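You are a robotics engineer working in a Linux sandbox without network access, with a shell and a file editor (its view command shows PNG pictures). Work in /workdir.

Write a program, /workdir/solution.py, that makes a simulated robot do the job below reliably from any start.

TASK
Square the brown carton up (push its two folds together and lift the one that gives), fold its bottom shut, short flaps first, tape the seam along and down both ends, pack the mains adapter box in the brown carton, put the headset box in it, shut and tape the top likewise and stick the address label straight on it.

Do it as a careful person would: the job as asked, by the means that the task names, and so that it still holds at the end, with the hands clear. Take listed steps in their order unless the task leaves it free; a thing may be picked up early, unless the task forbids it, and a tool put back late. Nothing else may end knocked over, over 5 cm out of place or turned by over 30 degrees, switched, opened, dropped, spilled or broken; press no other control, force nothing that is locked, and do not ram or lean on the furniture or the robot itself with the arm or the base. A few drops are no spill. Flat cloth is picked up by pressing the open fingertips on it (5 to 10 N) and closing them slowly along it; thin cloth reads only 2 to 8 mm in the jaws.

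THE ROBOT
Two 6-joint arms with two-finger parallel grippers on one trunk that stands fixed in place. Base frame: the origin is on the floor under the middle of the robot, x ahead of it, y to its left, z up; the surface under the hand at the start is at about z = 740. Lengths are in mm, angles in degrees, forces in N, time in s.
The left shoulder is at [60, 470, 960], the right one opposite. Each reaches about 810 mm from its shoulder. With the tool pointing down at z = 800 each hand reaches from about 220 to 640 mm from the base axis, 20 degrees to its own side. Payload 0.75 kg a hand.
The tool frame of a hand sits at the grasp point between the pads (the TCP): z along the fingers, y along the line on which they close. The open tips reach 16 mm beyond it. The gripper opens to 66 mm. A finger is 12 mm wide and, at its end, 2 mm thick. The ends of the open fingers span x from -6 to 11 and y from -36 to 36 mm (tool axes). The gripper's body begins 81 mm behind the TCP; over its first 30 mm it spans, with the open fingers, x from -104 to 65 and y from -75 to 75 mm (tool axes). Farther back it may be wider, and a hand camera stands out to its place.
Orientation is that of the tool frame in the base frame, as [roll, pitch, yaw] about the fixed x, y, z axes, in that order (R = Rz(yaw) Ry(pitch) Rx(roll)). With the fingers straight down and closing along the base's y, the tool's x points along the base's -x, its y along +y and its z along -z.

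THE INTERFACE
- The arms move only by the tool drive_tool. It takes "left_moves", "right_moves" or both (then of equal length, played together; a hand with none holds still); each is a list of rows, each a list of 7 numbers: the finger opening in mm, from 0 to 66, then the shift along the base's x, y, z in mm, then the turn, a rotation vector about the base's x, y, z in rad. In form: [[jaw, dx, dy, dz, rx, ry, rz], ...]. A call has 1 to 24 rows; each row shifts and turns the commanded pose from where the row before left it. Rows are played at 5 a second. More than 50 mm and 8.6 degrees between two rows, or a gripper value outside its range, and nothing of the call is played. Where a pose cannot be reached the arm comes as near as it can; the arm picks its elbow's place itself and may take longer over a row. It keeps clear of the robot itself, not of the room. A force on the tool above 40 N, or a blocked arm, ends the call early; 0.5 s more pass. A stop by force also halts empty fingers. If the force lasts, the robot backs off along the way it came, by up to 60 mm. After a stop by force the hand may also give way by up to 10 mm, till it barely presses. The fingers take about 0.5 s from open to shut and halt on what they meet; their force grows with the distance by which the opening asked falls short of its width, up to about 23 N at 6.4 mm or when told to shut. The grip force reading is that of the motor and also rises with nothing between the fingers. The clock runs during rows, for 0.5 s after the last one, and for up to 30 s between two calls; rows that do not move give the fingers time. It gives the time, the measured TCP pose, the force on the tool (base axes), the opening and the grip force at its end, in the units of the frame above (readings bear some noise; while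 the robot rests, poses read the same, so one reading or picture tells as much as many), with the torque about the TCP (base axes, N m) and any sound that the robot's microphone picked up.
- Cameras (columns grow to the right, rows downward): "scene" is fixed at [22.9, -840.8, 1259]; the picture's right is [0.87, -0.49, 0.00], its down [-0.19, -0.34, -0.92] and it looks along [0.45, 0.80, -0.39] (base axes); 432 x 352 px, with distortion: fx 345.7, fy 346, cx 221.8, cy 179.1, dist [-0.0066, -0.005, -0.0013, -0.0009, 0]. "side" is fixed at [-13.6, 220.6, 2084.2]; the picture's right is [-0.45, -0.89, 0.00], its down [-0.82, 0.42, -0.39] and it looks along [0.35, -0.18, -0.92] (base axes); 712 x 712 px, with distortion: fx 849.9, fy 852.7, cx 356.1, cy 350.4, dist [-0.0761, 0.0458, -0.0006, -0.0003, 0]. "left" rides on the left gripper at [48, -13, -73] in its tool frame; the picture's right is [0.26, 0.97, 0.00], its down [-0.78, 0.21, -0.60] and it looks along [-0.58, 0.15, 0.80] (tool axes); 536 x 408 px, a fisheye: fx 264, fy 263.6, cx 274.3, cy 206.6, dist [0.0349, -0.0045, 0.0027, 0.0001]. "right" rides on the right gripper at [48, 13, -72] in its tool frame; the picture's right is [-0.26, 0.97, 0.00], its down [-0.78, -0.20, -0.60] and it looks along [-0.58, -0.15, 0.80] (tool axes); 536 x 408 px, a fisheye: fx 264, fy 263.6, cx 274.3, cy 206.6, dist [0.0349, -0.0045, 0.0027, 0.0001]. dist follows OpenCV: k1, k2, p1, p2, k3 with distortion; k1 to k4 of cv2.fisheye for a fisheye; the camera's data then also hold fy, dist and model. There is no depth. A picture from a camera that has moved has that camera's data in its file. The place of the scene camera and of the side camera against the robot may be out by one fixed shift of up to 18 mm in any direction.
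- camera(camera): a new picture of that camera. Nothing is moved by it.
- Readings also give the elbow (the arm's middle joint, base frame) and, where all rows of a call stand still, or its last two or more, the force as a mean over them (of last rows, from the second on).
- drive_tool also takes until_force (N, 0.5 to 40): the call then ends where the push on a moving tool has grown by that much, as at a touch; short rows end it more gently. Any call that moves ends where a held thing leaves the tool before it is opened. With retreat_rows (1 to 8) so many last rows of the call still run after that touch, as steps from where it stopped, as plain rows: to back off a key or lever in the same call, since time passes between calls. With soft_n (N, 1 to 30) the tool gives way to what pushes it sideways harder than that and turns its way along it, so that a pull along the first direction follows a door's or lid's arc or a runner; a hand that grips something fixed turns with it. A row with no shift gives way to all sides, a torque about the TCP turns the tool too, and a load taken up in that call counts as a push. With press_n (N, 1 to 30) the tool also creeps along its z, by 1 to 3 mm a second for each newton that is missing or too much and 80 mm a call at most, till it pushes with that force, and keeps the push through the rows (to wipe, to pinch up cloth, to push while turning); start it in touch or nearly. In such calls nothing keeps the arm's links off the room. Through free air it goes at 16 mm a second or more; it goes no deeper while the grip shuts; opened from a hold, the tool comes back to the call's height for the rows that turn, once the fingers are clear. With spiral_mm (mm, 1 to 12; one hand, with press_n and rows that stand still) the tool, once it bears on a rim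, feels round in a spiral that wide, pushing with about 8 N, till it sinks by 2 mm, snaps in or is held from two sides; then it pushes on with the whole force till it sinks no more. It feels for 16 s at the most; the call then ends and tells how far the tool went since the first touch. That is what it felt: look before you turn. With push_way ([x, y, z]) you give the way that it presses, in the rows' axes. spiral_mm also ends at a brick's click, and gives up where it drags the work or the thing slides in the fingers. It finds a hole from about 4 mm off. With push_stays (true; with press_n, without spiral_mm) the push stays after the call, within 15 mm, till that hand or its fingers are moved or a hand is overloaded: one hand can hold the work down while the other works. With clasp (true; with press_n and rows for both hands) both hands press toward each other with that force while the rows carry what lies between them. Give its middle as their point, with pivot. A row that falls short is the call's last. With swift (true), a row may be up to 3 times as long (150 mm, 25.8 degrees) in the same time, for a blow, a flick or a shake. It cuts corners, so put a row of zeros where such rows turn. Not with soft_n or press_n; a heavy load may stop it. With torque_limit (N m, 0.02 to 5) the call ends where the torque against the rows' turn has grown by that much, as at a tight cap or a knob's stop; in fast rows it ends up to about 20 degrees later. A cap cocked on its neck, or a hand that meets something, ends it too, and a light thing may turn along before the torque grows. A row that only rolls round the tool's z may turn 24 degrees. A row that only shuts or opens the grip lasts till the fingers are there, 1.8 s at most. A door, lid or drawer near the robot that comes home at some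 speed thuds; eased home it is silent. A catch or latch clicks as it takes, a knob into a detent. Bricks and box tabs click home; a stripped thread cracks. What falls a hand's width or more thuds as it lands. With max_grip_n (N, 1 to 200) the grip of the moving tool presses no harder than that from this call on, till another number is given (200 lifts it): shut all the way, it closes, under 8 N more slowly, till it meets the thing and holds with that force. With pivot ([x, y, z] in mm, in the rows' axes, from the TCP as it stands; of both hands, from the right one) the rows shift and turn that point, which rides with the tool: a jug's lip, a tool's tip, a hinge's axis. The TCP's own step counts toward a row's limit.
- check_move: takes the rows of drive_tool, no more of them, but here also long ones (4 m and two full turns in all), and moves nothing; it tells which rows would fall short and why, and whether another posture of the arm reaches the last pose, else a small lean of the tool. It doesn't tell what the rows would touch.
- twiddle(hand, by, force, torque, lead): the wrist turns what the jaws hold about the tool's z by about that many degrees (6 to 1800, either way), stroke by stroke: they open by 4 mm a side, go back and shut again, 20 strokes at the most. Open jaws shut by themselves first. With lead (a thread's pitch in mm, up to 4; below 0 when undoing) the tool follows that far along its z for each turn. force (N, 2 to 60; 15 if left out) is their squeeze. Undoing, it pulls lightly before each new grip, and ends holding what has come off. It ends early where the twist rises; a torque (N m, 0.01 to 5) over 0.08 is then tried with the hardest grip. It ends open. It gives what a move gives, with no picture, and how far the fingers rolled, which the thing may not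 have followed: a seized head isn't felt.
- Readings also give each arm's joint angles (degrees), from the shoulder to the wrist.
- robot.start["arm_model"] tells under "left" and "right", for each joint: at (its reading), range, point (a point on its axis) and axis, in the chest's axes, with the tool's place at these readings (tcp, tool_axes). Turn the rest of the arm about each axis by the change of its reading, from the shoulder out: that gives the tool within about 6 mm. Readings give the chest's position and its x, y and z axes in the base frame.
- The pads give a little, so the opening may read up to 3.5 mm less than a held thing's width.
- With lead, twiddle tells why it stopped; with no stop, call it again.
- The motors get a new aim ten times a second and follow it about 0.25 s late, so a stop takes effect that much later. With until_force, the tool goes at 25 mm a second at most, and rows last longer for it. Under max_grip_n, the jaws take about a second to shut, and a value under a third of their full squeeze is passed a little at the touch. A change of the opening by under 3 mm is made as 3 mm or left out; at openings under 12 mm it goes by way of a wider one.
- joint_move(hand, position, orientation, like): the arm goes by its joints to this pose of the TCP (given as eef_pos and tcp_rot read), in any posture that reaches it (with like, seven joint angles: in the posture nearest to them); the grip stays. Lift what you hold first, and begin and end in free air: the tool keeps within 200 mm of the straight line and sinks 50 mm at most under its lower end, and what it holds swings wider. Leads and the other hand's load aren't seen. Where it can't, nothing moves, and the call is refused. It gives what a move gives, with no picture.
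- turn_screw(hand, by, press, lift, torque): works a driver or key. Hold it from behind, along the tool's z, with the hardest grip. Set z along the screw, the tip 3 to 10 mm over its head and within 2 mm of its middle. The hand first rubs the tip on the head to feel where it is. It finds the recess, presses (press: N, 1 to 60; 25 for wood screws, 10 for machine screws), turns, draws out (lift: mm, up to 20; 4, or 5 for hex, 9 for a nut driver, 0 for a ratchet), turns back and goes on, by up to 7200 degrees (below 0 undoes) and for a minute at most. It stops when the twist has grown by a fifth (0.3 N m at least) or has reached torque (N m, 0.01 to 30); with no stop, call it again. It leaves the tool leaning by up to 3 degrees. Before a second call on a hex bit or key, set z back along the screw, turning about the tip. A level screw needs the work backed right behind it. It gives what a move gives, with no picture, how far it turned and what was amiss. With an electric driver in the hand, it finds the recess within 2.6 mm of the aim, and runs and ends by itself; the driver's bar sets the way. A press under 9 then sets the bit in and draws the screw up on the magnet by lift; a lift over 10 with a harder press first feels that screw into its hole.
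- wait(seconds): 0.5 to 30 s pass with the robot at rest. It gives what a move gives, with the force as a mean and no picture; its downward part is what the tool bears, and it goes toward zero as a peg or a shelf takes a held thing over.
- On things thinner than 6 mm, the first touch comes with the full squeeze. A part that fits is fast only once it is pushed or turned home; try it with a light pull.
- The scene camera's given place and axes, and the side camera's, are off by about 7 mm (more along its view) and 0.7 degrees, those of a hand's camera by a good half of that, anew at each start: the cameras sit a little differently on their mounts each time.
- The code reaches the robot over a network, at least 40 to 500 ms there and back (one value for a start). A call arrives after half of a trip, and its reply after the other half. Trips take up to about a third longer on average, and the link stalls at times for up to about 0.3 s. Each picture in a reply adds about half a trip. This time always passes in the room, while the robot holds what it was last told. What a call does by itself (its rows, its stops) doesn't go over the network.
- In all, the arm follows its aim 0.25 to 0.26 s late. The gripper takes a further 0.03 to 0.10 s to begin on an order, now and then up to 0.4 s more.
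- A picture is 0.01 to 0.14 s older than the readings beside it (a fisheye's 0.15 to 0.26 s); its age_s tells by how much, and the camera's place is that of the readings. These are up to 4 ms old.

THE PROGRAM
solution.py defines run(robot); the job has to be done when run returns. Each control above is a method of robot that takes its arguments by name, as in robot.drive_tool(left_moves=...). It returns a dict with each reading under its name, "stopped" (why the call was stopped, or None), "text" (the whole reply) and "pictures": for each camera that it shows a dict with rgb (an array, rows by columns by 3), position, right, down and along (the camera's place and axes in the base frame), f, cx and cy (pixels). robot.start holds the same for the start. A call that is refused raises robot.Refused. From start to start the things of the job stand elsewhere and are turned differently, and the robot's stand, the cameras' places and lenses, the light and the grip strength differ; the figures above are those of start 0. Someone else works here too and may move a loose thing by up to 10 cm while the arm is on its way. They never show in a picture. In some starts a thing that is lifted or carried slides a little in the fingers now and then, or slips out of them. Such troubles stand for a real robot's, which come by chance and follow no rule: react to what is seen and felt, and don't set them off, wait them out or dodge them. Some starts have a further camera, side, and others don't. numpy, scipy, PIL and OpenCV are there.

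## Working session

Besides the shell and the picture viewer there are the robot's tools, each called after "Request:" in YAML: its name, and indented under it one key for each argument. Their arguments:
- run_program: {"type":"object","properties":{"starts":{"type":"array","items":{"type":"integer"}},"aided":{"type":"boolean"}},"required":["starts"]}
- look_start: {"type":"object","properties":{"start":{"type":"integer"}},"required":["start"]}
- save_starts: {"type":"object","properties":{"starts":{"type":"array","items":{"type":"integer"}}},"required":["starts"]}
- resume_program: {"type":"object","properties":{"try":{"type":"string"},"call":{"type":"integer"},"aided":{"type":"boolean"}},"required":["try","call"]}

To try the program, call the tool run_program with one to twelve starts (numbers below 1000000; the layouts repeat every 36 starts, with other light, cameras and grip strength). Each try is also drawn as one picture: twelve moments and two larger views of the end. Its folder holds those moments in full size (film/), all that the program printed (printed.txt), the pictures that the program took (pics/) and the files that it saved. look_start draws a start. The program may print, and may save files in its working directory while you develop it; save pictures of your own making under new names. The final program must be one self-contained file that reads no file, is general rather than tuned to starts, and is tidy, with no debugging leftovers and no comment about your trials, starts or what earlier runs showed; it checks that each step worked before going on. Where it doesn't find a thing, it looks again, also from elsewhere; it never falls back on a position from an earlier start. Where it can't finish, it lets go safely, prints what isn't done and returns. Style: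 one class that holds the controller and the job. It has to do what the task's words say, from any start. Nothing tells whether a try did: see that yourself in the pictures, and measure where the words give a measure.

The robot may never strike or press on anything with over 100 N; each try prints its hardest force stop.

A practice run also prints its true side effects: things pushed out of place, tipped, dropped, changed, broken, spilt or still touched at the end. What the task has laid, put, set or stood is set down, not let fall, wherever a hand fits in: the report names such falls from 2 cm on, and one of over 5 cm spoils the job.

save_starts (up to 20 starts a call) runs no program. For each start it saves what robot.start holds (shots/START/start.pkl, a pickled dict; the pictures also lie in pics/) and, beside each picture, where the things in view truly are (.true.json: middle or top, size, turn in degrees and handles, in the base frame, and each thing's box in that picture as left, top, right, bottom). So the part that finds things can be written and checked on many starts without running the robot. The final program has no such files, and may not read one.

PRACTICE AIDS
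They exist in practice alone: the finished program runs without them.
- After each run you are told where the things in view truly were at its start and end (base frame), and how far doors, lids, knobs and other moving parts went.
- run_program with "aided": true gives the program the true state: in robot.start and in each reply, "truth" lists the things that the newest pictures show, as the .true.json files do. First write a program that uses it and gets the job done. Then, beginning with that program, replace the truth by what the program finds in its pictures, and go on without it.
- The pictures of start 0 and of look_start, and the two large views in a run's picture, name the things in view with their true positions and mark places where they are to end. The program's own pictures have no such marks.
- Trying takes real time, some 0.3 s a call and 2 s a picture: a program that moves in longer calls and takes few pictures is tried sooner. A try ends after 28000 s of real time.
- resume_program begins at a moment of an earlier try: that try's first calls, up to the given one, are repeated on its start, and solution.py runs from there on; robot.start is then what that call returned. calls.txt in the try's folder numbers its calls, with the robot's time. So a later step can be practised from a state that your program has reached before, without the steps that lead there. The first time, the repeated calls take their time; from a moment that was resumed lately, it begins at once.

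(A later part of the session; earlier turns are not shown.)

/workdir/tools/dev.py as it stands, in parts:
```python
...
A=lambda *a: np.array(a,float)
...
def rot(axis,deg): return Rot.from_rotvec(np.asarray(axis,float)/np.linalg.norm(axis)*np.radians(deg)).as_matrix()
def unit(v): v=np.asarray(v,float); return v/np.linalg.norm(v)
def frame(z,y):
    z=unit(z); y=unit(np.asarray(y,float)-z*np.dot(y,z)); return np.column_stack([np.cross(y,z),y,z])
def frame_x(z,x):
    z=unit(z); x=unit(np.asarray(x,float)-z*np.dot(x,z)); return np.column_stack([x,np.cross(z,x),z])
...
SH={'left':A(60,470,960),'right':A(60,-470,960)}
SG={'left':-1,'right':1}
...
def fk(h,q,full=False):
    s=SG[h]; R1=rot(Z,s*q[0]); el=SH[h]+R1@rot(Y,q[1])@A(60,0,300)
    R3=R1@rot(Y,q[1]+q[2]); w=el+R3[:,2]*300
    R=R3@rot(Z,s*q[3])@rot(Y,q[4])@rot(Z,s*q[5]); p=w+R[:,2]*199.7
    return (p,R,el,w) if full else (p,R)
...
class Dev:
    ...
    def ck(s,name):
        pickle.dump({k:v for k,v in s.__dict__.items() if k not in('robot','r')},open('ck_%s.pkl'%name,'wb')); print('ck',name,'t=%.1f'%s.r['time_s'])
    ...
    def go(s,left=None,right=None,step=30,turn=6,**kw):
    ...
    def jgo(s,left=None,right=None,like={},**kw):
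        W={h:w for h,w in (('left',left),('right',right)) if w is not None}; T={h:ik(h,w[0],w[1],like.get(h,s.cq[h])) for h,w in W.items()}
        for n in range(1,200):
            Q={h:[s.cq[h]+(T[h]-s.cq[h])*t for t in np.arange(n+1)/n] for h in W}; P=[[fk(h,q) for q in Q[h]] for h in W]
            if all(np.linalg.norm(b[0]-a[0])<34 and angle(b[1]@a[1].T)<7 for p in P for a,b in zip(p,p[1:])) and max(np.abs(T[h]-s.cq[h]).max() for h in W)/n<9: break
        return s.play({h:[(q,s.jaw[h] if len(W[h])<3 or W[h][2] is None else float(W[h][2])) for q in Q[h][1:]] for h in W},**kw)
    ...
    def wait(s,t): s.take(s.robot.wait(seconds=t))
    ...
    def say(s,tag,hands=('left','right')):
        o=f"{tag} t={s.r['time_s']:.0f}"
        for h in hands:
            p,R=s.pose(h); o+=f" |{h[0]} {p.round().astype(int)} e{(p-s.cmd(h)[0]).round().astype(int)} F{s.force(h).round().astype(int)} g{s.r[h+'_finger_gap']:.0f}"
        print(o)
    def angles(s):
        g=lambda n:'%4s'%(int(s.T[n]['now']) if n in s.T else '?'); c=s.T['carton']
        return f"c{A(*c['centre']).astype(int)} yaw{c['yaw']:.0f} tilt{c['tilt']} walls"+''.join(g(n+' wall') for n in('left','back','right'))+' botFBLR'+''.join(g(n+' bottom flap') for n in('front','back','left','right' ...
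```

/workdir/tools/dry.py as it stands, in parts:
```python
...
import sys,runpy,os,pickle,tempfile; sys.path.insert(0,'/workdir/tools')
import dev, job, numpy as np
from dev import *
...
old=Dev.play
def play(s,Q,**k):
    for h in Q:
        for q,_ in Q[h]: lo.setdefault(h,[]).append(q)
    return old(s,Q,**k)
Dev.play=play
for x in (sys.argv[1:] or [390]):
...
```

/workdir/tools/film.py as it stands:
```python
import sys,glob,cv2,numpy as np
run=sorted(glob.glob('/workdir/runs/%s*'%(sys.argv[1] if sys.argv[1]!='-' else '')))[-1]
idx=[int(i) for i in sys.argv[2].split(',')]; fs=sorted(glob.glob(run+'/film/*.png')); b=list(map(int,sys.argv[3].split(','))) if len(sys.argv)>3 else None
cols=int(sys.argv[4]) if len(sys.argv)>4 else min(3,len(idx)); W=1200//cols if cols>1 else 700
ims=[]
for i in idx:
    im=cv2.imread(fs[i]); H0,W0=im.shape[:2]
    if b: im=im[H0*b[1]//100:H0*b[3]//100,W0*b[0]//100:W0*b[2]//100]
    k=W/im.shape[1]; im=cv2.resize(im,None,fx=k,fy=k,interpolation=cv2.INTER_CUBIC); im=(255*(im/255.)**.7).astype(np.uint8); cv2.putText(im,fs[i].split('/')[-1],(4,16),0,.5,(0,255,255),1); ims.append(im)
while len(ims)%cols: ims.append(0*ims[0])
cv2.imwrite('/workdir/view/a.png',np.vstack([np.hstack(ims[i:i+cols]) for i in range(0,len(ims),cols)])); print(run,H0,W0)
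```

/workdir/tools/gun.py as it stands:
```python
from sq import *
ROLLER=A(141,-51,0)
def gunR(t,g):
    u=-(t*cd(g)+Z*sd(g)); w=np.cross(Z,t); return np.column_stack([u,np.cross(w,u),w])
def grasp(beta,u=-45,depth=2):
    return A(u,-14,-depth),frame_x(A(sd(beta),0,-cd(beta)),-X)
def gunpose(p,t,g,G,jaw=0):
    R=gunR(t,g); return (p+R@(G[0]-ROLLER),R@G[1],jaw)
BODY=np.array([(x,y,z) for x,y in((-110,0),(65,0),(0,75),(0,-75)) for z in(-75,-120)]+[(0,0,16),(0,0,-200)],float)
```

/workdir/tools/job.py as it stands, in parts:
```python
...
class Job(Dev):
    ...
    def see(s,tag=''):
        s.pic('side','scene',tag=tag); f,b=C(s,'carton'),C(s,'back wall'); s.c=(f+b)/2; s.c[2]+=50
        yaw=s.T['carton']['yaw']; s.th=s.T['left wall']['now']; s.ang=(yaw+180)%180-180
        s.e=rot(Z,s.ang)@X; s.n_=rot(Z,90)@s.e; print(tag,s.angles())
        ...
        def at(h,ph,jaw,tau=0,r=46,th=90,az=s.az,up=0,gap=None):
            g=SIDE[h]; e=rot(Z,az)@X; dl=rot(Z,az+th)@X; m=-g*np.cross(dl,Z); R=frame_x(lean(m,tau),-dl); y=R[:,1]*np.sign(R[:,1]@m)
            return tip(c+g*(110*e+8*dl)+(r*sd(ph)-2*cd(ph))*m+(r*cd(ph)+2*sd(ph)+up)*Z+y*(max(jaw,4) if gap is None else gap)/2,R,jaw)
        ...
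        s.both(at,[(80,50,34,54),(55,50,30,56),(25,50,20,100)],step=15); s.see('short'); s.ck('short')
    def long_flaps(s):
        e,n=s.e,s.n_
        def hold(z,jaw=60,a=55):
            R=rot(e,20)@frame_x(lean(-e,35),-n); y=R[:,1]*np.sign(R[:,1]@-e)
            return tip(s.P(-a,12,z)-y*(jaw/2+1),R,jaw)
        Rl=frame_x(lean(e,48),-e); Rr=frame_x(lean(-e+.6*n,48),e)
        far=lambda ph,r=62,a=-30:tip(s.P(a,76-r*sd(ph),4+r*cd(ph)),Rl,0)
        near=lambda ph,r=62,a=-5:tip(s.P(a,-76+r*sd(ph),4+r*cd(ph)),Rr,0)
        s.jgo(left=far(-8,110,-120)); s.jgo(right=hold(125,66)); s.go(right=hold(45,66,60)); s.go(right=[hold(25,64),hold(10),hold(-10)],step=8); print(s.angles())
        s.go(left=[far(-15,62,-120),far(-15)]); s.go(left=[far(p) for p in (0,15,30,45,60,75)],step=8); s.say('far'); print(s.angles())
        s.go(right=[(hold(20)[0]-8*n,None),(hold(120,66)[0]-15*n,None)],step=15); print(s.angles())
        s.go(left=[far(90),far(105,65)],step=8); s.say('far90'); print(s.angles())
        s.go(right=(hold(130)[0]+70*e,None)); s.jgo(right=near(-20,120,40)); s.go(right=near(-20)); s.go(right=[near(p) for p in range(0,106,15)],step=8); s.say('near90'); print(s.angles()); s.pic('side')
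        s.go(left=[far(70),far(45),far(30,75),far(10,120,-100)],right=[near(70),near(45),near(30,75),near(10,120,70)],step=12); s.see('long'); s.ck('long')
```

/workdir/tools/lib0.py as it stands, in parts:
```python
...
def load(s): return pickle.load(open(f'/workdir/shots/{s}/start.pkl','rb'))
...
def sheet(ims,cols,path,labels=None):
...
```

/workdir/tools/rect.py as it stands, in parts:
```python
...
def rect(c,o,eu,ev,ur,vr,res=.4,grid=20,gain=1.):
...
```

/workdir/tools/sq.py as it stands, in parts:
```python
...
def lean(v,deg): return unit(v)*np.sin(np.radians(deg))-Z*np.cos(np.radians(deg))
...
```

View /workdir/view/a.png

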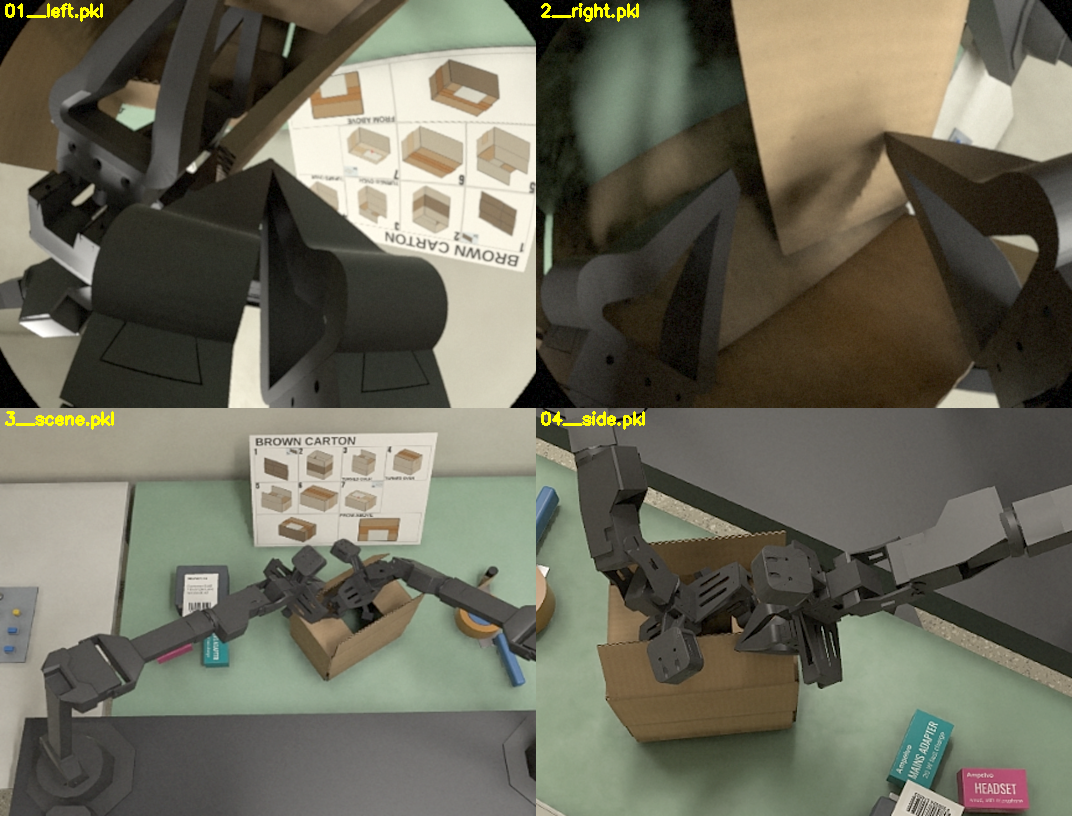

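```bash
cd /workdir && cat > tools/geo.py <<'E'
from dev import *
def box(lo,hi,step=12):
    g=np.stack(np.meshgrid(*[np.linspace(a,b,max(2,int((b-a)/step)+1)) for a,b in zip(lo,hi)],indexing='ij'),-1).reshape(-1,3)
    return g[((g==lo)|(g==hi)).any(1)]
def finger(sg):
    return np.array([(x,sg*y,z) for z,x0,x1,t in[(z,-1-(16-z)*.4,11+(16-z)*.3,2+(16-z)*.31) for z in np.arange(16,-50,-8)]+[(z,-30,32,26) for z in(-58,-70,-80)] for x in np.linspace(x0,x1,5) for y in(0,t)])
def handpts(h,jaw):
    y=13*SG[h]
    P={'rail':box((-38,-75,-111),(30,75,-81)),'housing':box((-110,-25,-140),(-38,25,-80)),'fisheye':box((28,y-17,-110),(66,y+17,-62)),'wrist':box((-28,-28,-225),(28,28,-111))}
    P['finger+']=finger(1)+A(0,jaw/2,0); P['finger-']=finger(-1)-A(0,jaw/2,0); return P
def armpts(h,q,jaw):
    p,R,el,w=fk(h,q,True); P={k:p+v@R.T for k,v in handpts(h,jaw).items()}
    F=frame(w-el,A(.01,1,.02)); P['forearm']=el+box((-26,-26,0),(26,26,300),20)@F.T; return P
from scipy.spatial import cKDTree
def gap(Pa,Pb):
    nb=[k for k,v in Pb.items() for _ in v]; T=cKDTree(np.vstack(list(Pb.values()))); best=(1e9,)
    for k,v in Pa.items():
        d,i=T.query(v); j=d.argmin()
        if d[j]<best[0]: best=(round(d[j]),k,nb[i[j]])
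    return best
def gunpts(p,R):
    a=np.linspace(0,6.28,30); roll=np.array([(35+54*np.cos(t),8+54*np.sin(t),z) for t in a for z in(-27,0,27)])
    return {k:p+v@R.T for k,v in {'handle':box((-153,-25,-17),(-22,-3,17),8),'roll':roll,'nose':box((60,-63,-29),(153,0,29))}.items()}
E
python3 - <<'E'
s=open('/workdir/tools/dry.py').read()
s=s.replace('''    return old(s,Q,**k)
''','''    import traceback; tb=[f for f in traceback.extract_stack() if f.filename.endswith(('job.py','solution.py')) and f.name!='both'][-1]; key=(tb.name,tb.lineno)
    for i in range(len(next(iter(Q.values())))):
        P={h:geo.armpts(h,*(Q[h][i] if h in Q else (s.cq[h],s.jaw[h]))) for h in SH}
        if getattr(s,'G',None) is not None: p,R=fk('right',Q['right'][i][0] if 'right' in Q else s.cq['right']); Rg=R@s.G[1].T; P['right'].update(geo.gunpts(p-Rg@s.G[0],Rg))
        g=geo.gap(P['left'],P['right'])
        if g[0]<near.get(key,(25,))[0]: near[key]=g
    return old(s,Q,**k)
''').replace('import dev, job,','import dev, job, geo,').replace('lo={};','lo={}; near={};')
s+="    if near: print('  near',near,file=out)\n"
open('/workdir/tools/dry.py','w').write(s)
E
cat > solution.py <<'E'
import sys; sys.path.insert(0,'/workdir/tools')
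from job import *
def run(robot):
    d=Job(robot,load=('040','short')); d.see('short')
    d.long_flaps()
E
python3 tools/dry.py 390
```

```text
390 left [ 43.   4.  52.   2.  12. -43.] [ 57.  32. 107.  34.  75.  80.]
390 right [  26.  -12.   58.   24.   40. -141.] [ 41.  29. 121.  65.  86.   5.]
  near {('long_flaps', 43): (19, 'rail', 'rail'), ('long_flaps', 44): (1, 'finger+', 'finger+'), ('long_flaps', 45): (1, 'finger-', 'finger+'), ('long_flaps', 46): (1, 'housing', 'finger+'), ('long_flaps', 47): (3, 'housing', 'finger+')}
```

```bash
cd /workdir && for r in runs/00[1-7]*; do echo $r $(ls $r/*.pkl 2>/dev/null | sed 's/.*\///' | head -14 | tr '\n' ' '); done; cat tools/rect.py
```

```text
runs/003_start0
runs/004_start24 p001_gun_right.pkl p002_gun_right.pkl p003_gun_right.pkl p004_hand_right.pkl p005_hand_right.pkl p006_hand_right.pkl
runs/005_start0 p001_ref_side.pkl p002_ref_scene.pkl p003_ref_right.pkl p004_cal_right.pkl p005_cal_right.pkl p006_cal_right.pkl p007_cal_right.pkl p008_cal_right.pkl
runs/005_start17 p001_ref_side.pkl p002_ref_scene.pkl p003_ref_right.pkl p004_cal_right.pkl p005_cal_right.pkl p006_cal_right.pkl p007_cal_right.pkl p008_cal_right.pkl p009_cal_right.pkl p010_cal_right.pkl p011_cal_right.pkl p012_cal_right.pkl p013_cal_right.pkl p014_cal_right.pkl
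runs/005_start24 p001_ref_side.pkl p002_ref_scene.pkl p003_ref_right.pkl p004_cal_right.pkl p005_cal_right.pkl p006_cal_right.pkl p007_cal_right.pkl p008_cal_right.pkl p009_cal_right.pkl p010_cal_right.pkl p011_cal_right.pkl p012_cal_right.pkl p013_cal_right.pkl p014_cal_right.pkl
runs/006_start17 p001_a_scene.pkl p002_a_side.pkl p003_20_scene.pkl p004_50_scene.pkl p005_90_scene.pkl p006_end_scene.pkl
runs/007_start17 p001_20_scene.pkl p002_50_scene.pkl p003_75_scene.pkl p004_end_scene.pkl
import sys; sys.path.insert(0,'/workdir/tools')
from dev import *; from lib0 import sheet
def rect(c,o,eu,ev,ur,vr,res=.4,grid=20,gain=1.):
    us=np.arange(ur[0],ur[1],res); vs=np.arange(vr[1],vr[0],-res); U,V=np.meshgrid(us,vs)
    P=o+U[...,None]*eu+V[...,None]*ev; uv=project(c,P.reshape(-1,3)).reshape(*U.shape,2).astype(np.float32)
    im=np.clip(cv2.remap(c['rgb'],uv,None,cv2.INTER_CUBIC)*float(gain),0,255).astype(np.uint8); g=im.copy()
    for u in range(int(np.ceil(ur[0]/grid))*grid,int(ur[1]),grid):
        x=int((u-ur[0])/res); cv2.line(g,(x,0),(x,g.shape[0]),(255,255,255) if u else (255,0,0),1); cv2.putText(im,str(u),(x+1,12),0,.35,(255,255,0),1)
    for v in range(int(np.ceil(vr[0]/grid))*grid,int(vr[1]),grid):
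        y=int((vr[1]-v)/res); cv2.line(g,(0,y),(g.shape[1],y),(255,255,255) if v else (255,0,0),1); cv2.putText(im,str(v),(1,y-1),0,.35,(255,255,0),1)
    return cv2.addWeighted(im,.75,g,.25,0)
```

```bash
cd /workdir && python3 - <<'E'
import sys,glob,pickle; sys.path.insert(0,'tools')
from rect import *
ims=[]
for f in sorted(glob.glob('runs/004_start24/p00[456]*.pkl')):
    d=pickle.load(open(f,'rb')); c=d['p']; q=np.delete(A(*d['r']['left_joint angles']),2); p,R=fk('left',q); v=R.T@unit(p-80*R[:,2]-c['position']); print(v, np.linalg.norm(p-c['position']))
    k=np.abs(v).argmax(); ax=[(1,2),(0,2),(0,1)][k]
    ims.append(cv2.resize(rect(c,p+(R[:,2]*-90 if k==2 else 0),R[:,ax[0]],R[:,ax[1]],(-130,110),(-200,40) if k<2 else(-120,120),.6,20,1.8),(400,400)))
sheet(ims,3,'view/a.png',['a','b','c'])
E
```

```text
[ 0.   1.  -0.2] 256.33166215950143
[ 1.  -0.1 -0.2] 256.8061245645286
[ 1.  -0.1 -0.2] 256.73099995607083
```

View /workdir/view/a.png

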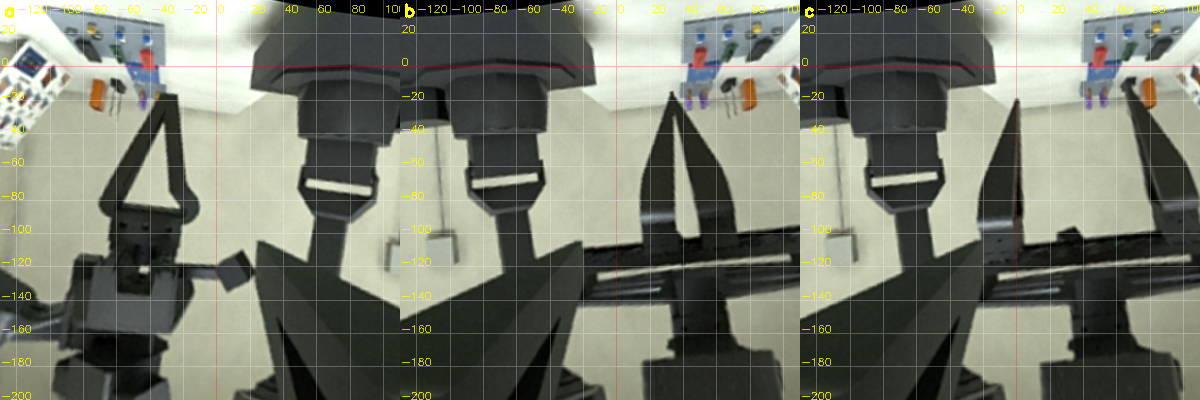

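```bash
cd /workdir && python3 - <<'E'
s=open('tools/geo.py').read()
s=s.replace("11+(16-z)*.3,2+(16-z)*.31) for z in np.arange(16,-50,-8)]+[(z,-30,32,26) for z in(-58,-70,-80)]","11+(16-z)*.2,2+(16-z)*.31) for z in np.arange(16,-50,-4)]+[(z,-32,22,24) for z in(-52,-58,-66,-74,-80)]")
s=s.replace("box((-38,-75,-111),(30,75,-81))","box((-36,-75,-111),(22,75,-81),8)").replace("box((28,y-17,-110),(66,y+17,-62))","box((38,y-13,-98),(65,y+13,-70))").replace("box((-110,-25,-140),(-38,25,-80))","box((-110,-25,-140),(-36,25,-84))")
s+='''
def flapangles(P):
    """P in carton frame (a,b,z above hinge): where each flap first meets the points"""
    a,b,z=P.T; o={}
    for k,u,w,L,W in(('L',a+108,b,71,72),('R',108-a,b,71,72)):
        m=(np.hypot(u,z)<L)&(abs(w)<W); o[k]=np.degrees(np.arctan2(u[m],z[m])).max() if m.any() else 0
    for k,u in(('far',73-b),('near',73+b)):
        m=(np.hypot(u,z)<77)&(abs(a)<110)&(z>0); o[k]=np.degrees(np.arctan2(u[m],z[m])).min() if m.any() else 99
    return o
'''
open('tools/geo.py','w').write(s)
E
cat > /tmp/h.py <<'E'
import sys; sys.path.insert(0,'/workdir/tools')
from geo import *; from sq import *
import itertools
H=np.vstack(list(handpts('right',64).values())); res=[]
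for tau,roll,yaw,b in itertools.product((20,25,30,35),(0,10,20,30),(-30,-20,-10,0,10),(-30,-20,-10,0,10)):
    R=rot(Z,yaw)@rot(X,roll)@frame_x(lean(-X,tau),-Y); y=R[:,1]*np.sign(R[:,1]@-X)
    for a in (50,):
        p=tip(A(-a,b,-8)-y*33,R)[0]; o=flapangles(p+H@R.T)
        if o['R']>=92 and o['near']>-10: res.append((round(o['far']),tau,roll,yaw,b,{k:round(v) for k,v in o.items()}))
for r in sorted(res,key=lambda r:-r[0])[:14]: print(r)
R=rot(X,20)@frame_x(lean(-X,35),-Y); y=R[:,1]*np.sign(R[:,1]@-X); print(flapangles(tip(A(-55,12,-10)-y*31,R)[0]+H@R.T))
E
python3 /tmp/h.py
```

```text
(36, 20, 20, 0, 10, {'L': 100, 'R': 92, 'far': 36, 'near': -7})
(36, 25, 20, 0, 10, {'L': 100, 'R': 98, 'far': 36, 'near': -7})
(26, 20, 20, 10, 0, {'L': 100, 'R': 93, 'far': 26, 'near': -8})
(26, 25, 30, 10, 10, {'L': 101, 'R': 101, 'far': 26, 'near': -9})
(25, 25, 20, 10, 0, {'L': 100, 'R': 99, 'far': 25, 'near': -6})
(19, 20, 20, 10, 10, {'L': 100, 'R': 93, 'far': 19, 'near': 0})
(15, 25, 20, 10, 10, {'L': 100, 'R': 99, 'far': 15, 'near': 3})
(14, 30, 30, 10, 10, {'L': 101, 'R': 105, 'far': 14, 'near': -5})
(7, 30, 20, 0, 10, {'L': 100, 'R': 103, 'far': 7, 'near': -6})
(2, 30, 20, 10, 0, {'L': 100, 'R': 104, 'far': 2, 'near': -3})
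(2, 35, 30, 10, 10, {'L': 101, 'R': 110, 'far': 2, 'near': 0})
(-5, 25, 0, -30, 10, {'L': 99, 'R': 94, 'far': -5, 'near': -7})
(-5, 25, 10, 0, -10, {'L': 99, 'R': 96, 'far': -5, 'near': -10})
(-6, 30, 20, 10, 10, {'L': 100, 'R': 104, 'far': -6, 'near': 6})
{'L': np.float64(102.44234107755739), 'R': np.float64(106.13611251433132), 'far': np.float64(-14.386484928122135), 'near': np.float64(-2.4565792763213015)}
```

```bash
cd /workdir && python3 - <<'E'
s=open('tools/geo.py').read()
s=s.replace("box((-110,-25,-140),(-36,25,-84))","np.vstack([A(-82,0,-104.6)+box((-22,-22,-18),(22,22,12),8)@rot(Y,25).T,box((-70,-15,-135),(-30,15,-108))])")
open('tools/geo.py','w').write(s)
E
python3 -c "
import sys; sys.path.insert(0,'tools')
from geo import *; H=handpts('right',0)['housing']; print(H[H[:,2].argmax()],H[H[:,0].argmin()])"
sed -i 's/(20,25,30,35),(0,10,20,30),(-30,-20,-10,0,10),(-30,-20,-10,0,10)/(22,25,28,31),(5,10,15,20,25),(-10,-5,0,5),(-10,-5,0,5,10)/; s/>=92/>=94/' /tmp/h.py; python3 /tmp/h.py
```

```text
[-96.9 -22.  -84.4] [-109.5  -22.  -111.6]
(44, 25, 15, -5, 5, {'L': 100, 'R': 95, 'far': 44, 'near': -9})
(43, 25, 15, -10, 10, {'L': 100, 'R': 95, 'far': 43, 'near': -9})
(43, 28, 15, -5, 5, {'L': 100, 'R': 99, 'far': 43, 'near': -9})
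(39, 25, 10, 0, -5, {'L': 99, 'R': 96, 'far': 39, 'near': -6})
(39, 25, 15, 0, 0, {'L': 100, 'R': 97, 'far': 39, 'near': -8})
(39, 28, 15, -10, 10, {'L': 100, 'R': 99, 'far': 39, 'near': -10})
(39, 28, 15, 0, 0, {'L': 100, 'R': 101, 'far': 39, 'near': -8})
(38, 28, 15, -5, 10, {'L': 100, 'R': 99, 'far': 38, 'near': -4})
(37, 25, 10, -5, 5, {'L': 99, 'R': 95, 'far': 37, 'near': -3})
(37, 25, 15, -5, 10, {'L': 100, 'R': 95, 'far': 37, 'near': -4})
(36, 22, 20, 0, 10, {'L': 100, 'R': 95, 'far': 36, 'near': -7})
(36, 25, 20, 0, 10, {'L': 100, 'R': 98, 'far': 36, 'near': -7})
(36, 28, 20, 0, 10, {'L': 100, 'R': 102, 'far': 36, 'near': -6})
(36, 31, 20, 0, 10, {'L': 100, 'R': 104, 'far': 36, 'near': -5})
{'L': np.float64(102.44234107755739), 'R': np.float64(106.13611251433132), 'far': np.float64(-12.998694931434635), 'near': np.float64(-2.4565792763213015)}
```

```bash
cd /workdir && python3 - <<'E'
s=open('tools/job.py').read()
a=s.index('    def long_flaps')
new='''    def onflap(s,side,a,ph,jaw,tau,sig,r=50,back=0,gap=None):
        m=-side*s.n_; k=-np.sign(sig)*s.e; R=rot(np.cross(Z,m),tau)@frame_x(lean(k,abs(sig)),-k); y=R[:,1]*np.sign(R[:,1]@m)
        return tip(s.P(a,side*75,3)+(r*sd(ph)-2*cd(ph))*m+(r*cd(ph)+2*sd(ph))*Z+y*(max(jaw,4) if gap is None else gap)/2-back*R[:,2],R,jaw)
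    def long_flaps(s):
        e,n=s.e,s.n_
        def hold(z,jaw=64,a=50,back=0):
            R=rot(Z,-4)@rot(e,16)@frame_x(lean(-e,28),-n); y=R[:,1]*np.sign(R[:,1]@-e)
            return tip(s.P(-a,4,z)-y*(jaw/2+1)-back*R[:,2],R,jaw)
        far=lambda ph,jaw,tau,r=48,back=0,gap=None:s.onflap(1,-86,ph,jaw,tau,-42,r,back,gap)
        near=lambda ph,jaw,tau,r=48,back=0,gap=None:s.onflap(-1,86,ph,jaw,tau,42,r,back,gap)
        s.jgo(left=far(0,36,0,48,70,4)); s.go(left=far(0,36,0,48,0,4),step=15); s.go(left=[far(0,0,0)]*3); s.say('pinch')
        s.jgo(right=hold(110,64,52)); s.go(right=hold(45,64,60)); s.go(right=[hold(25,64,56),hold(8),hold(-8)],step=8); s.say('hold'); print(s.angles())
        s.go(left=[far(p,0,p) for p in (12,24,36)],step=8); s.say('far36'); print(s.angles())
        s.go(right=[hold(5,50,42,10),hold(5,50,42,90)],step=15); print(s.angles())
        s.go(right=hold(30,50,-60,120)); s.go(left=[far(48,0,42),far(58,10,38),far(68,22,32),far(80,36,24),far(92,44,16),far(102,44,12)],step=8); s.say('far100'); print(s.angles()); s.ck('far')
        s.go(left=[far(80,44,12),far(55,44,12),far(30,44,5,70),far(20,44,0,80,50)],step=12); print(s.angles())
        s.jgo(right=near(0,36,0,48,70,4)); s.go(right=near(0,36,0,48,0,4),step=15); s.go(right=[near(0,0,0)]*3); s.say('pinch')
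        s.go(right=[near(p,0,p) for p in (12,24,36)],step=8); s.say('near36'); print(s.angles())
        s.go(right=[near(48,0,42),near(58,10,38),near(68,22,32),near(80,36,24),near(92,44,16),near(102,44,12)],step=8); s.say('near100'); print(s.angles())
        s.go(right=[near(80,44,12),near(55,44,12),near(30,44,5,70),near(20,44,0,80,50)],step=12); s.see('long'); s.ck('long')
'''
open('tools/job.py','w').write(s[:a]+new)
E
python3 tools/dry.py 320 390 455
```

```text
320 left [ 55.  -4.  53. -73.  22. -10.] [ 77.  31. 110.   7.  75.  81.]
320 right [  21.   -3.   59.   21.   38. -108.] [ 52.  33. 111.  44. 107.  12.]
  near {('long_flaps', 45): (22, 'rail', 'rail')}
390 left [ 46.   4.  52. -74.  18. -25.] [ 68.  31. 104.  17.  75.  81.]
390 right [  17.    9.   51.   21.   45. -108.] [ 45.  47.  96.  45. 117.   8.]
  near {('long_flaps', 45): (19, 'rail', 'rail')}
FAIL [('run', 5), ('long_flaps', 52)] RuntimeError('right unreachable wp2 t1.00 [ 468.7 -169.4  970.2] q=None from [ 22.3  54.2  33.   44.7 119.3 -72.6]')
455 left [ 39.  12.  51. -70.  19. -32.] [60. 32. 95. 21. 75. 80.]
455 right [  15.   21.   54.   22.   53. -107.] [39. 34. 79. 41. 97.  7.]
  near {('long_flaps', 45): (17, 'rail', 'rail')}
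```

Request:
resume_program:
  try: "040_start17"
  call: 48
  aided: true

```text
start 17: the program ran to its end; ended at 133 s after 21 calls; force stops 0; side effects: none; picture: runs/042_start17/film.png
truly, at the start (base frame, mm): brown carton middle [366.0, 0.0, 742.0], turned -90.0 degrees; mains adapter box middle [370.0, 208.0, 758.0], turned -178.0 degrees; brown carton inside top [321.0, 0.0, 818.0], turned -90.0 degrees; headset box middle [370.0, 327.0, 756.0], turned 116.0 degrees; address label middle [481.0, 255.0, 815.0], turned -90.0 degrees; brown carton front bottom flap middle [277.0, 0.0, 742.0], turned to 0.0 degrees (shut 90.0, open 0.0); brown carton left bottom flap middle [281.0, 35.0, 748.0], turned to 0.0 degrees (shut 90.0, open 0.0); brown carton left wall middle [366.0, 35.0, 748.0], turned to 2.0 degrees (shut 90.0, open 0.0); brown carton back bottom flap middle [277.0, -150.0, 751.0], turned to 0.0 degrees (shut 90.0, open 0.0); brown carton back wall middle [366.0, -150.0, 751.0], turned to 178.0 degrees (shut 90.0, open 0.0); brown carton left top flap middle [451.0, 35.0, 748.0], turned to 0.0 degrees (shut 90.0, open 0.0); brown carton front top flap middle [455.0, 0.0, 742.0], turned to 0.0 degrees (shut 90.0, open 0.0); brown carton back top flap middle [455.0, -150.0, 751.0], turned to 0.0 degrees (shut 90.0, open 0.0); label feeder middle [507.0, 255.0, 777.0], turned -90.0 degrees; blue tape gun middle [400.0, -411.0, 769.0], turned 10.0 degrees
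truly, at the end (base frame, mm): brown carton middle [331.0, -143.0, 866.0], turned -39.0 degrees; mains adapter box middle [367.0, 221.0, 758.0], turned -178.0 degrees; brown carton inside top [379.0, -84.0, 911.0], turned -39.0 degrees; headset box middle [370.0, 327.0, 756.0], turned 116.0 degrees; address label middle [481.0, 255.0, 815.0], turned -90.0 degrees; brown carton right bottom flap middle [440.0, -131.0, 911.0], turned to 93.2 degrees (shut 90.0, open 0.0); brown carton front bottom flap middle [331.0, -143.0, 955.0], turned to -0.2 degrees (shut 90.0, open 0.0); brown carton left bottom flap middle [321.0, -38.0, 930.0], turned to 63.1 degrees (shut 90.0, open 0.0); brown carton back bottom flap middle [429.0, -34.0, 955.0], turned to 10.8 degrees (shut 90.0, open 0.0); brown carton right wall middle [469.0, -157.0, 866.0], turned to 87.4 degrees (shut 90.0, open 0.0); brown carton left wall middle [295.0, -15.0, 866.0], turned to 87.4 degrees (shut 90.0, open 0.0); brown carton back wall middle [433.0, -29.0, 866.0], turned to 92.6 degrees (shut 90.0, open 0.0); brown carton right top flap middle [469.0, -157.0, 782.0], turned to 0.1 degrees (shut 90.0, open 0.0); brown carton left top flap middle [295.0, -15.0, 782.0], turned to 0.0 degrees (shut 90.0, open 0.0); brown carton front top flap middle [331.0, -143.0, 778.0], turned to 1.0 degrees (shut 90.0, open 0.0); brown carton back top flap middle [432.0, -29.0, 778.0], turned to 1.8 degrees (shut 90.0, open 0.0)
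truly, parts that move: brown carton front bottom flap turns from 90 (shut) to 0 (open) degrees: 0 at the start, -1.5 to 2.4 on the way, -0.2 at the end; brown carton left bottom flap turns from 90 (shut) to 0 (open) degrees: 0 at the start, 0 to 101.5 on the way, 63.1 at the end; brown carton left wall turns from 90 (shut) to 0 (open) degrees: 2 at the start, 2 to 92.5 on the way, 87.4 at the end; brown carton back bottom flap turns from 90 (shut) to 0 (open) degrees: 0 at the start, 0 to 33.6 on the way, 10.8 at the end; brown carton back wall turns from 90 (shut) to 0 (open) degrees: 178 at the start, 87.5 to 178 on the way, 92.6 at the end; brown carton left top flap turns from 90 (shut) to 0 (open) degrees: 0 at the start, 0 to 0 on the way, 0 at the end; brown carton front top flap turns from 90 (shut) to 0 (open) degrees: 0 at the start, 0 to 1.9 on the way, 1 at the end; brown carton back top flap turns from 90 (shut) to 0 (open) degrees: 0 at the start, -1.4 to 4.2 on the way, 1.8 at the end
short c[ 328 -105  866] yaw-57 tilt90 walls  88  91  88 botFBLR  -1   0  51  53 top   0   0   0   0
pinch t=97 |l [408  52 983] e[ 2 -1  1] F[-2  5  0] g2 |r [ 431 -103 1032] e[0 2 1] F[-6 -5 -1] g50
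hold t=103 |l [408  51 982] e[ 2 -2  0] F[-2  3  0] g2 |r [387 -43 916] e[-5  8  8] F[-1  3  7] g63
c[ 339 -119  866] yaw-55 tilt90 walls  92  87  92 botFBLR  -1   0  94  81 top   0   1   0   0
far36 t=105 |l [376  32 972] e[ 1 -1  1] F[ 3 -4  4] g3 |r [387 -43 916] e[-5  8  8] F[-2  4  8] g64
c[ 340 -119  866] yaw-54 tilt90 walls  92  87  92 botFBLR  -1  32  94  81 top   1   0   0   0
c[ 339 -119  866] yaw-54 tilt90 walls  92  87  92 botFBLR  -1  33  95  81 top   1   0   0   0
far100 t=113 |l [351  12 935] e[ 6 -2 13] F[0 1 9] g44 |r [ 453 -202 1053] e[3 0 1] F[-8 -3 -4] g50
c[ 324 -156  866] yaw-43 tilt90 walls  89  90  89 botFBLR  -1  13  92  79 top   1  -1   0   0
ck far t=112.7
c[ 325 -155  866] yaw-43 tilt90 walls  89  90  89 botFBLR  -1  13  77  79 top   0   0   0   0
pinch t=123 |l [ 348   57 1045] e[ 0  1 -2] F[ 1 -3 -2] g44 |r [ 381 -183  983] e[-1  2  0] F[3 1 3] g0
near36 t=125 |l [ 347   57 1046] e[ 0  1 -1] F[ 1 -3 -1] g44 |r [ 413 -164  970] e[0 0 0] F[-12  -7  -1] g0
c[ 313 -149  866] yaw-44 tilt90 walls  89  90  89 botFBLR   0  12  75  78 top   1   0   0   0
near100 t=128 |l [ 347   57 1046] e[ 0  2 -2] F[ 1 -3 -1] g44 |r [ 442 -142  935] e[ 0  3 14] F[7 6 7] g44
c[ 333 -141  866] yaw-39 tilt90 walls  87  92  87 botFBLR   0  10  63  96 top   0   4   0   0
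long c[ 331 -143  866] yaw-39 tilt90 walls  87  92  87 botFBLR   0  10  63  93 top   1   1   0   0
ck long t=131.8
```

```bash
cd /workdir
python3 - <<'E'
s=open('tools/job.py').read()
a=s.index('        far=lambda ph,jaw,tau,r=48')
new='''        def at(side,ph,jaw,tau,dz=0,r=50,back=0,gap=None):
            p,R,j=s.onflap(side,-84,ph,jaw,tau,-42,r,back,gap); return p+dz*Z,R,j
        def take(side):
            s.jgo(left=at(side,0,36,0,0,50,70,4)); s.go(left=at(side,0,36,0,0,50,0,4),step=15); s.go(left=[at(side,0,0,0)]*3)
        def finish(side):
            s.go(left=[at(side,52,0,50,-8),at(side,62,0,56,-13)],step=8); s.say('62'); print(s.angles())
            s.go(left=[at(side,70,10,50,-14),at(side,78,22,40,-15),at(side,86,32,28,-16),at(side,96,36,16,-16)],step=8); s.say('96'); print(s.angles())
            s.go(left=[at(side,80,36,12),at(side,55,36,12),at(side,35,36,5,0,70),at(side,20,36,0,0,80,50)],step=12); print(s.angles())
        take(1)
        s.jgo(right=hold(110,64,52)); s.go(right=hold(45,64,60)); s.go(right=[hold(25,64,56),hold(8),hold(-6,64,46),hold(-15,64,37)],step=8); s.say('hold'); print(s.angles())
        s.go(left=[at(1,p,0,p,-p/10) for p in (14,28,42)],step=8); s.say('far42'); print(s.angles())
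        s.go(right=[hold(0,50,42,10),hold(5,50,42,90)],step=15); print(s.angles())
        s.go(right=hold(30,50,-60,120)); finish(1); s.ck('far')
        take(-1); s.go(left=[at(-1,p,0,p,-p/10) for p in (14,28,42)],step=8); s.say('near42'); print(s.angles()); finish(-1)
        s.see('long'); s.ck('long')
'''
open('tools/job.py','w').write(s[:a]+new)
E
python3 tools/dry.py 320 390 455
```

```text
320 left [ 51.  -4.  53. -85.  14. -61.] [ 82.  31. 113.  96.  75.  81.]
320 right [ 27.  -3.  59.  21.  37. -11.] [ 52.  27. 106.  34.  86.  12.]
  near {('take', 46): (22, 'rail', 'rail')}
390 left [ 44.   3.  52. -90.  19. -55.] [ 72.  31. 104.  86.  75.  81.]
390 right [ 22.   9.  58.  21.  45. -13.] [45. 28. 92. 33. 86.  8.]
  near {('take', 46): (19, 'rail', 'rail')}
455 left [ 38.   8.  51. -92.  18. -49.] [64. 34. 97. 79. 75. 80.]
455 right [ 19.  21.  54.  22.  53. -13.] [39. 34. 77. 31. 86.  7.]
  near {('take', 46): (17, 'rail', 'rail')}
```

Request:
resume_program:
  try: "040_start17"
  call: 48
  aided: true

```text
start 17: the program ran to its end; ended at 136 s after 23 calls; force stops 0; side effects: none; picture: runs/043_start17/film.png
truly, at the start (base frame, mm): brown carton middle [366.0, 0.0, 742.0], turned -90.0 degrees; mains adapter box middle [370.0, 208.0, 758.0], turned -178.0 degrees; brown carton inside top [321.0, 0.0, 818.0], turned -90.0 degrees; headset box middle [370.0, 327.0, 756.0], turned 116.0 degrees; address label middle [481.0, 255.0, 815.0], turned -90.0 degrees; brown carton front bottom flap middle [277.0, 0.0, 742.0], turned to 0.0 degrees (shut 90.0, open 0.0); brown carton left bottom flap middle [281.0, 35.0, 748.0], turned to 0.0 degrees (shut 90.0, open 0.0); brown carton left wall middle [366.0, 35.0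, 748.0], turned to 2.0 degrees (shut 90.0, open 0.0); brown carton back bottom flap middle [277.0, -150.0, 751.0], turned to 0.0 degrees (shut 90.0, open 0.0); brown carton back wall middle [366.0, -150.0, 751.0], turned to 178.0 degrees (shut 90.0, open 0.0); brown carton left top flap middle [451.0, 35.0, 748.0], turned to 0.0 degrees (shut 90.0, open 0.0); brown carton front top flap middle [455.0, 0.0, 742.0], turned to 0.0 degrees (shut 90.0, open 0.0); brown carton back top flap middle [455.0, -150.0, 751.0], turned to 0.0 degrees (shut 90.0, open 0.0); label feeder middle [507.0, 255.0, 777.0], turned -90.0 degrees; blue tape gun middle [400.0, -411.0, 769.0], turned 10.0 degrees
truly, at the end (base frame, mm): brown carton middle [347.0, -128.0, 866.0], turned -50.0 degrees; mains adapter box middle [367.0, 221.0, 758.0], turned -178.0 degrees; brown carton inside top [406.0, -79.0, 911.0], turned -50.0 degrees; headset box middle [370.0, 327.0, 756.0], turned 116.0 degrees; address label middle [481.0, 255.0, 815.0], turned -90.0 degrees; brown carton right bottom flap middle [451.0, -135.0, 920.0], turned to 79.7 degrees (shut 90.0, open 0.0); brown carton left bottom flap middle [358.0, -20.0, 915.0], turned to 87.3 degrees (shut 90.0, open 0.0); brown carton front bottom flap middle [346.0, -129.0, 955.0], turned to -1.1 degrees (shut 90.0, open 0.0); brown carton back bottom flap middle [449.0, -37.0, 952.0], turned to 25.5 degrees (shut 90.0, open 0.0); brown carton left wall middle [333.0, 9.0, 866.0], turned to 91.8 degrees (shut 90.0, open 0.0); brown carton right wall middle [476.0, -163.0, 866.0], turned to 91.8 degrees (shut 90.0, open 0.0); brown carton back wall middle [462.0, -26.0, 866.0], turned to 88.2 degrees (shut 90.0, open 0.0); brown carton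 left top flap middle [333.0, 9.0, 782.0], turned to 0.0 degrees (shut 90.0, open 0.0); brown carton right top flap middle [476.0, -163.0, 782.0], turned to 0.1 degrees (shut 90.0, open 0.0); brown carton front top flap middle [346.0, -128.0, 778.0], turned to -0.6 degrees (shut 90.0, open 0.0); brown carton back top flap middle [461.0, -27.0, 778.0], turned to 2.0 degrees (shut 90.0, open 0.0)
truly, parts that move: brown carton front bottom flap turns from 90 (shut) to 0 (open) degrees: 0 at the start, -1.4 to 0 on the way, -1.1 at the end; brown carton left bottom flap turns from 90 (shut) to 0 (open) degrees: 0 at the start, 0 to 96 on the way, 87.3 at the end; brown carton left wall turns from 90 (shut) to 0 (open) degrees: 2 at the start, 2 to 92.5 on the way, 91.8 at the end; brown carton back bottom flap turns from 90 (shut) to 0 (open) degrees: 0 at the start, 0 to 80 on the way, 25.5 at the end; brown carton back wall turns from 90 (shut) to 0 (open) degrees: 178 at the start, 87.5 to 178 on the way, 88.2 at the end; brown carton left top flap turns from 90 (shut) to 0 (open) degrees: 0 at the start, 0 to 0 on the way, 0 at the end; brown carton front top flap turns from 90 (shut) to 0 (open) degrees: 0 at the start, -2.3 to 2.2 on the way, -0.6 at the end; brown carton back top flap turns from 90 (shut) to 0 (open) degrees: 0 at the start, -0.9 to 6.9 on the way, 2 at the end
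short c[ 328 -105  866] yaw-57 tilt90 walls  88  91  88 botFBLR  -1   0  51  53 top   0   0   0   0
hold t=104 |l [408  50 984] e[ 1 -2  0] F[-4  2  0] g2 |r [386 -44 916] e[-13  18  15] F[-3  6 12] g62
c[ 339 -120  866] yaw-55 tilt90 walls  92  87  92 botFBLR  -1   0  93  82 top   0   1   0   0
far42 t=106 |l [371  25 968] e[ 1 -3  5] F[ 5 -6  4] g3 |r [387 -44 916] e[-12  18  15] F[-4  7 11] g63
c[ 340 -121  866] yaw-54 tilt90 walls  92  87  92 botFBLR  -1  39  94  82 top   0   0   0   0
c[ 340 -120  867] yaw-54 tilt90 walls  92  87  92 botFBLR  -1  40  96  83 top   1   0   0   0
62 t=112 |l [360  18 952] e[ 1 -2 14] F[-2  2 12] g2 |r [ 452 -202 1052] e[2 0 1] F[-8 -2 -2] g50
c[ 341 -119  866] yaw-54 tilt90 walls  92  87  92 botFBLR  -1  58  88  86 top   0   0   0   0
96 t=115 |l [355  11 937] e[ 8 -2 27] F[ 1 -2 12] g36 |r [ 453 -202 1052] e[ 3 -1  1] F[-7 -2 -3] g50
c[ 339 -121  866] yaw-54 tilt90 walls  91  88  91 botFBLR  -1  80  89  88 top   2   0   0   0
c[ 333 -124  866] yaw-50 tilt90 walls  90  89  90 botFBLR  -1  37  86  85 top   1   0   0   0
ck far t=118.5
near42 t=126 |l [318  -6 961] e[ 1  0 -2] F[ 0 -1  3] g0 |r [ 454 -202 1052] e[4 0 1] F[-5 -2 -1] g50
c[ 338 -131  866] yaw-48 tilt90 walls  90  89  90 botFBLR  -1  36  86  84 top   1   0   0   0
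62 t=128 |l [328   2 936] e[-1  1 -2] F[ 1 -1  3] g0 |r [ 454 -202 1053] e[4 0 2] F[-3 -2 -1] g50
c[ 338 -131  866] yaw-48 tilt90 walls  90  89  90 botFBLR  -1  36  86  84 top   1   0   0   0
96 t=131 |l [341   2 934] e[ 0 -7 24] F[ 0  0 11] g35 |r [ 454 -202 1053] e[4 0 2] F[-5 -2 -1] g50
c[ 355 -128  866] yaw-49 tilt90 walls  91  88  91 botFBLR  -1  28  94  80 top  -2   6   0   0
c[ 347 -128  866] yaw-50 tilt90 walls  91  88  91 botFBLR  -1  25  87  79 top   0   2   0   0
long c[ 347 -128  866] yaw-50 tilt90 walls  91  88  91 botFBLR  -1  25  87  79 top   0   2   0   0
ck long t=134.5
```

```bash
cd /workdir && python3 - <<'E'
s=open('tools/job.py').read()
s=s.replace("hold(-6,64,46),hold(-15,64,37)]","hold(-8,64,44),hold(-24,64,28)]")
s=s.replace("at(side,86,32,28,-16),at(side,96,36,16,-16)],step=8)","at(side,86,32,28,-20),at(side,96,36,16,-24),at(side,98,36,12,-34)],step=8); s.wait(2)")
s=s.replace("finish(1); s.ck('far')","finish(1); s.see('far'); s.ck('far')")
s=s.replace("at(side,80,36,12),at(side,55,36,12),at(side,35,36,5,0,70),at(side,20,36,0,0,80,50)]","at(side,85,36,12),at(side,60,36,12),at(side,40,36,5,0,60),at(side,30,36,0,0,85,50)]")
s+='''    def holdlong(s,a,z,b=0,jaw=66,sig=45):
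        R=frame_x(lean(s.e,sig),-s.e); return tip(s.P(a,b,z),R,jaw)
    def shut(s,a=-30):
        s.go(left=[s.holdlong(a-30,110),s.holdlong(a,60)]); s.go(left=[s.holdlong(a,30),s.holdlong(a,0),s.holdlong(a,-25)],step=8); s.say('shut'); s.see('shut'); s.ck('shut')
'''
open('tools/job.py','w').write(s)
E
sed -i 's/d.long_flaps()/d.long_flaps(); d.shut()/' solution.py; python3 tools/dry.py 390
```

```text
390 left [ 44.   3.  52. -90.  15. -55.] [ 72.  31. 105.  86.  75.  81.]
390 right [ 22.   9.  58.  21.  44. -13.] [45. 28. 94. 34. 86.  8.]
  near {('take', 46): (19, 'rail', 'rail')}
```

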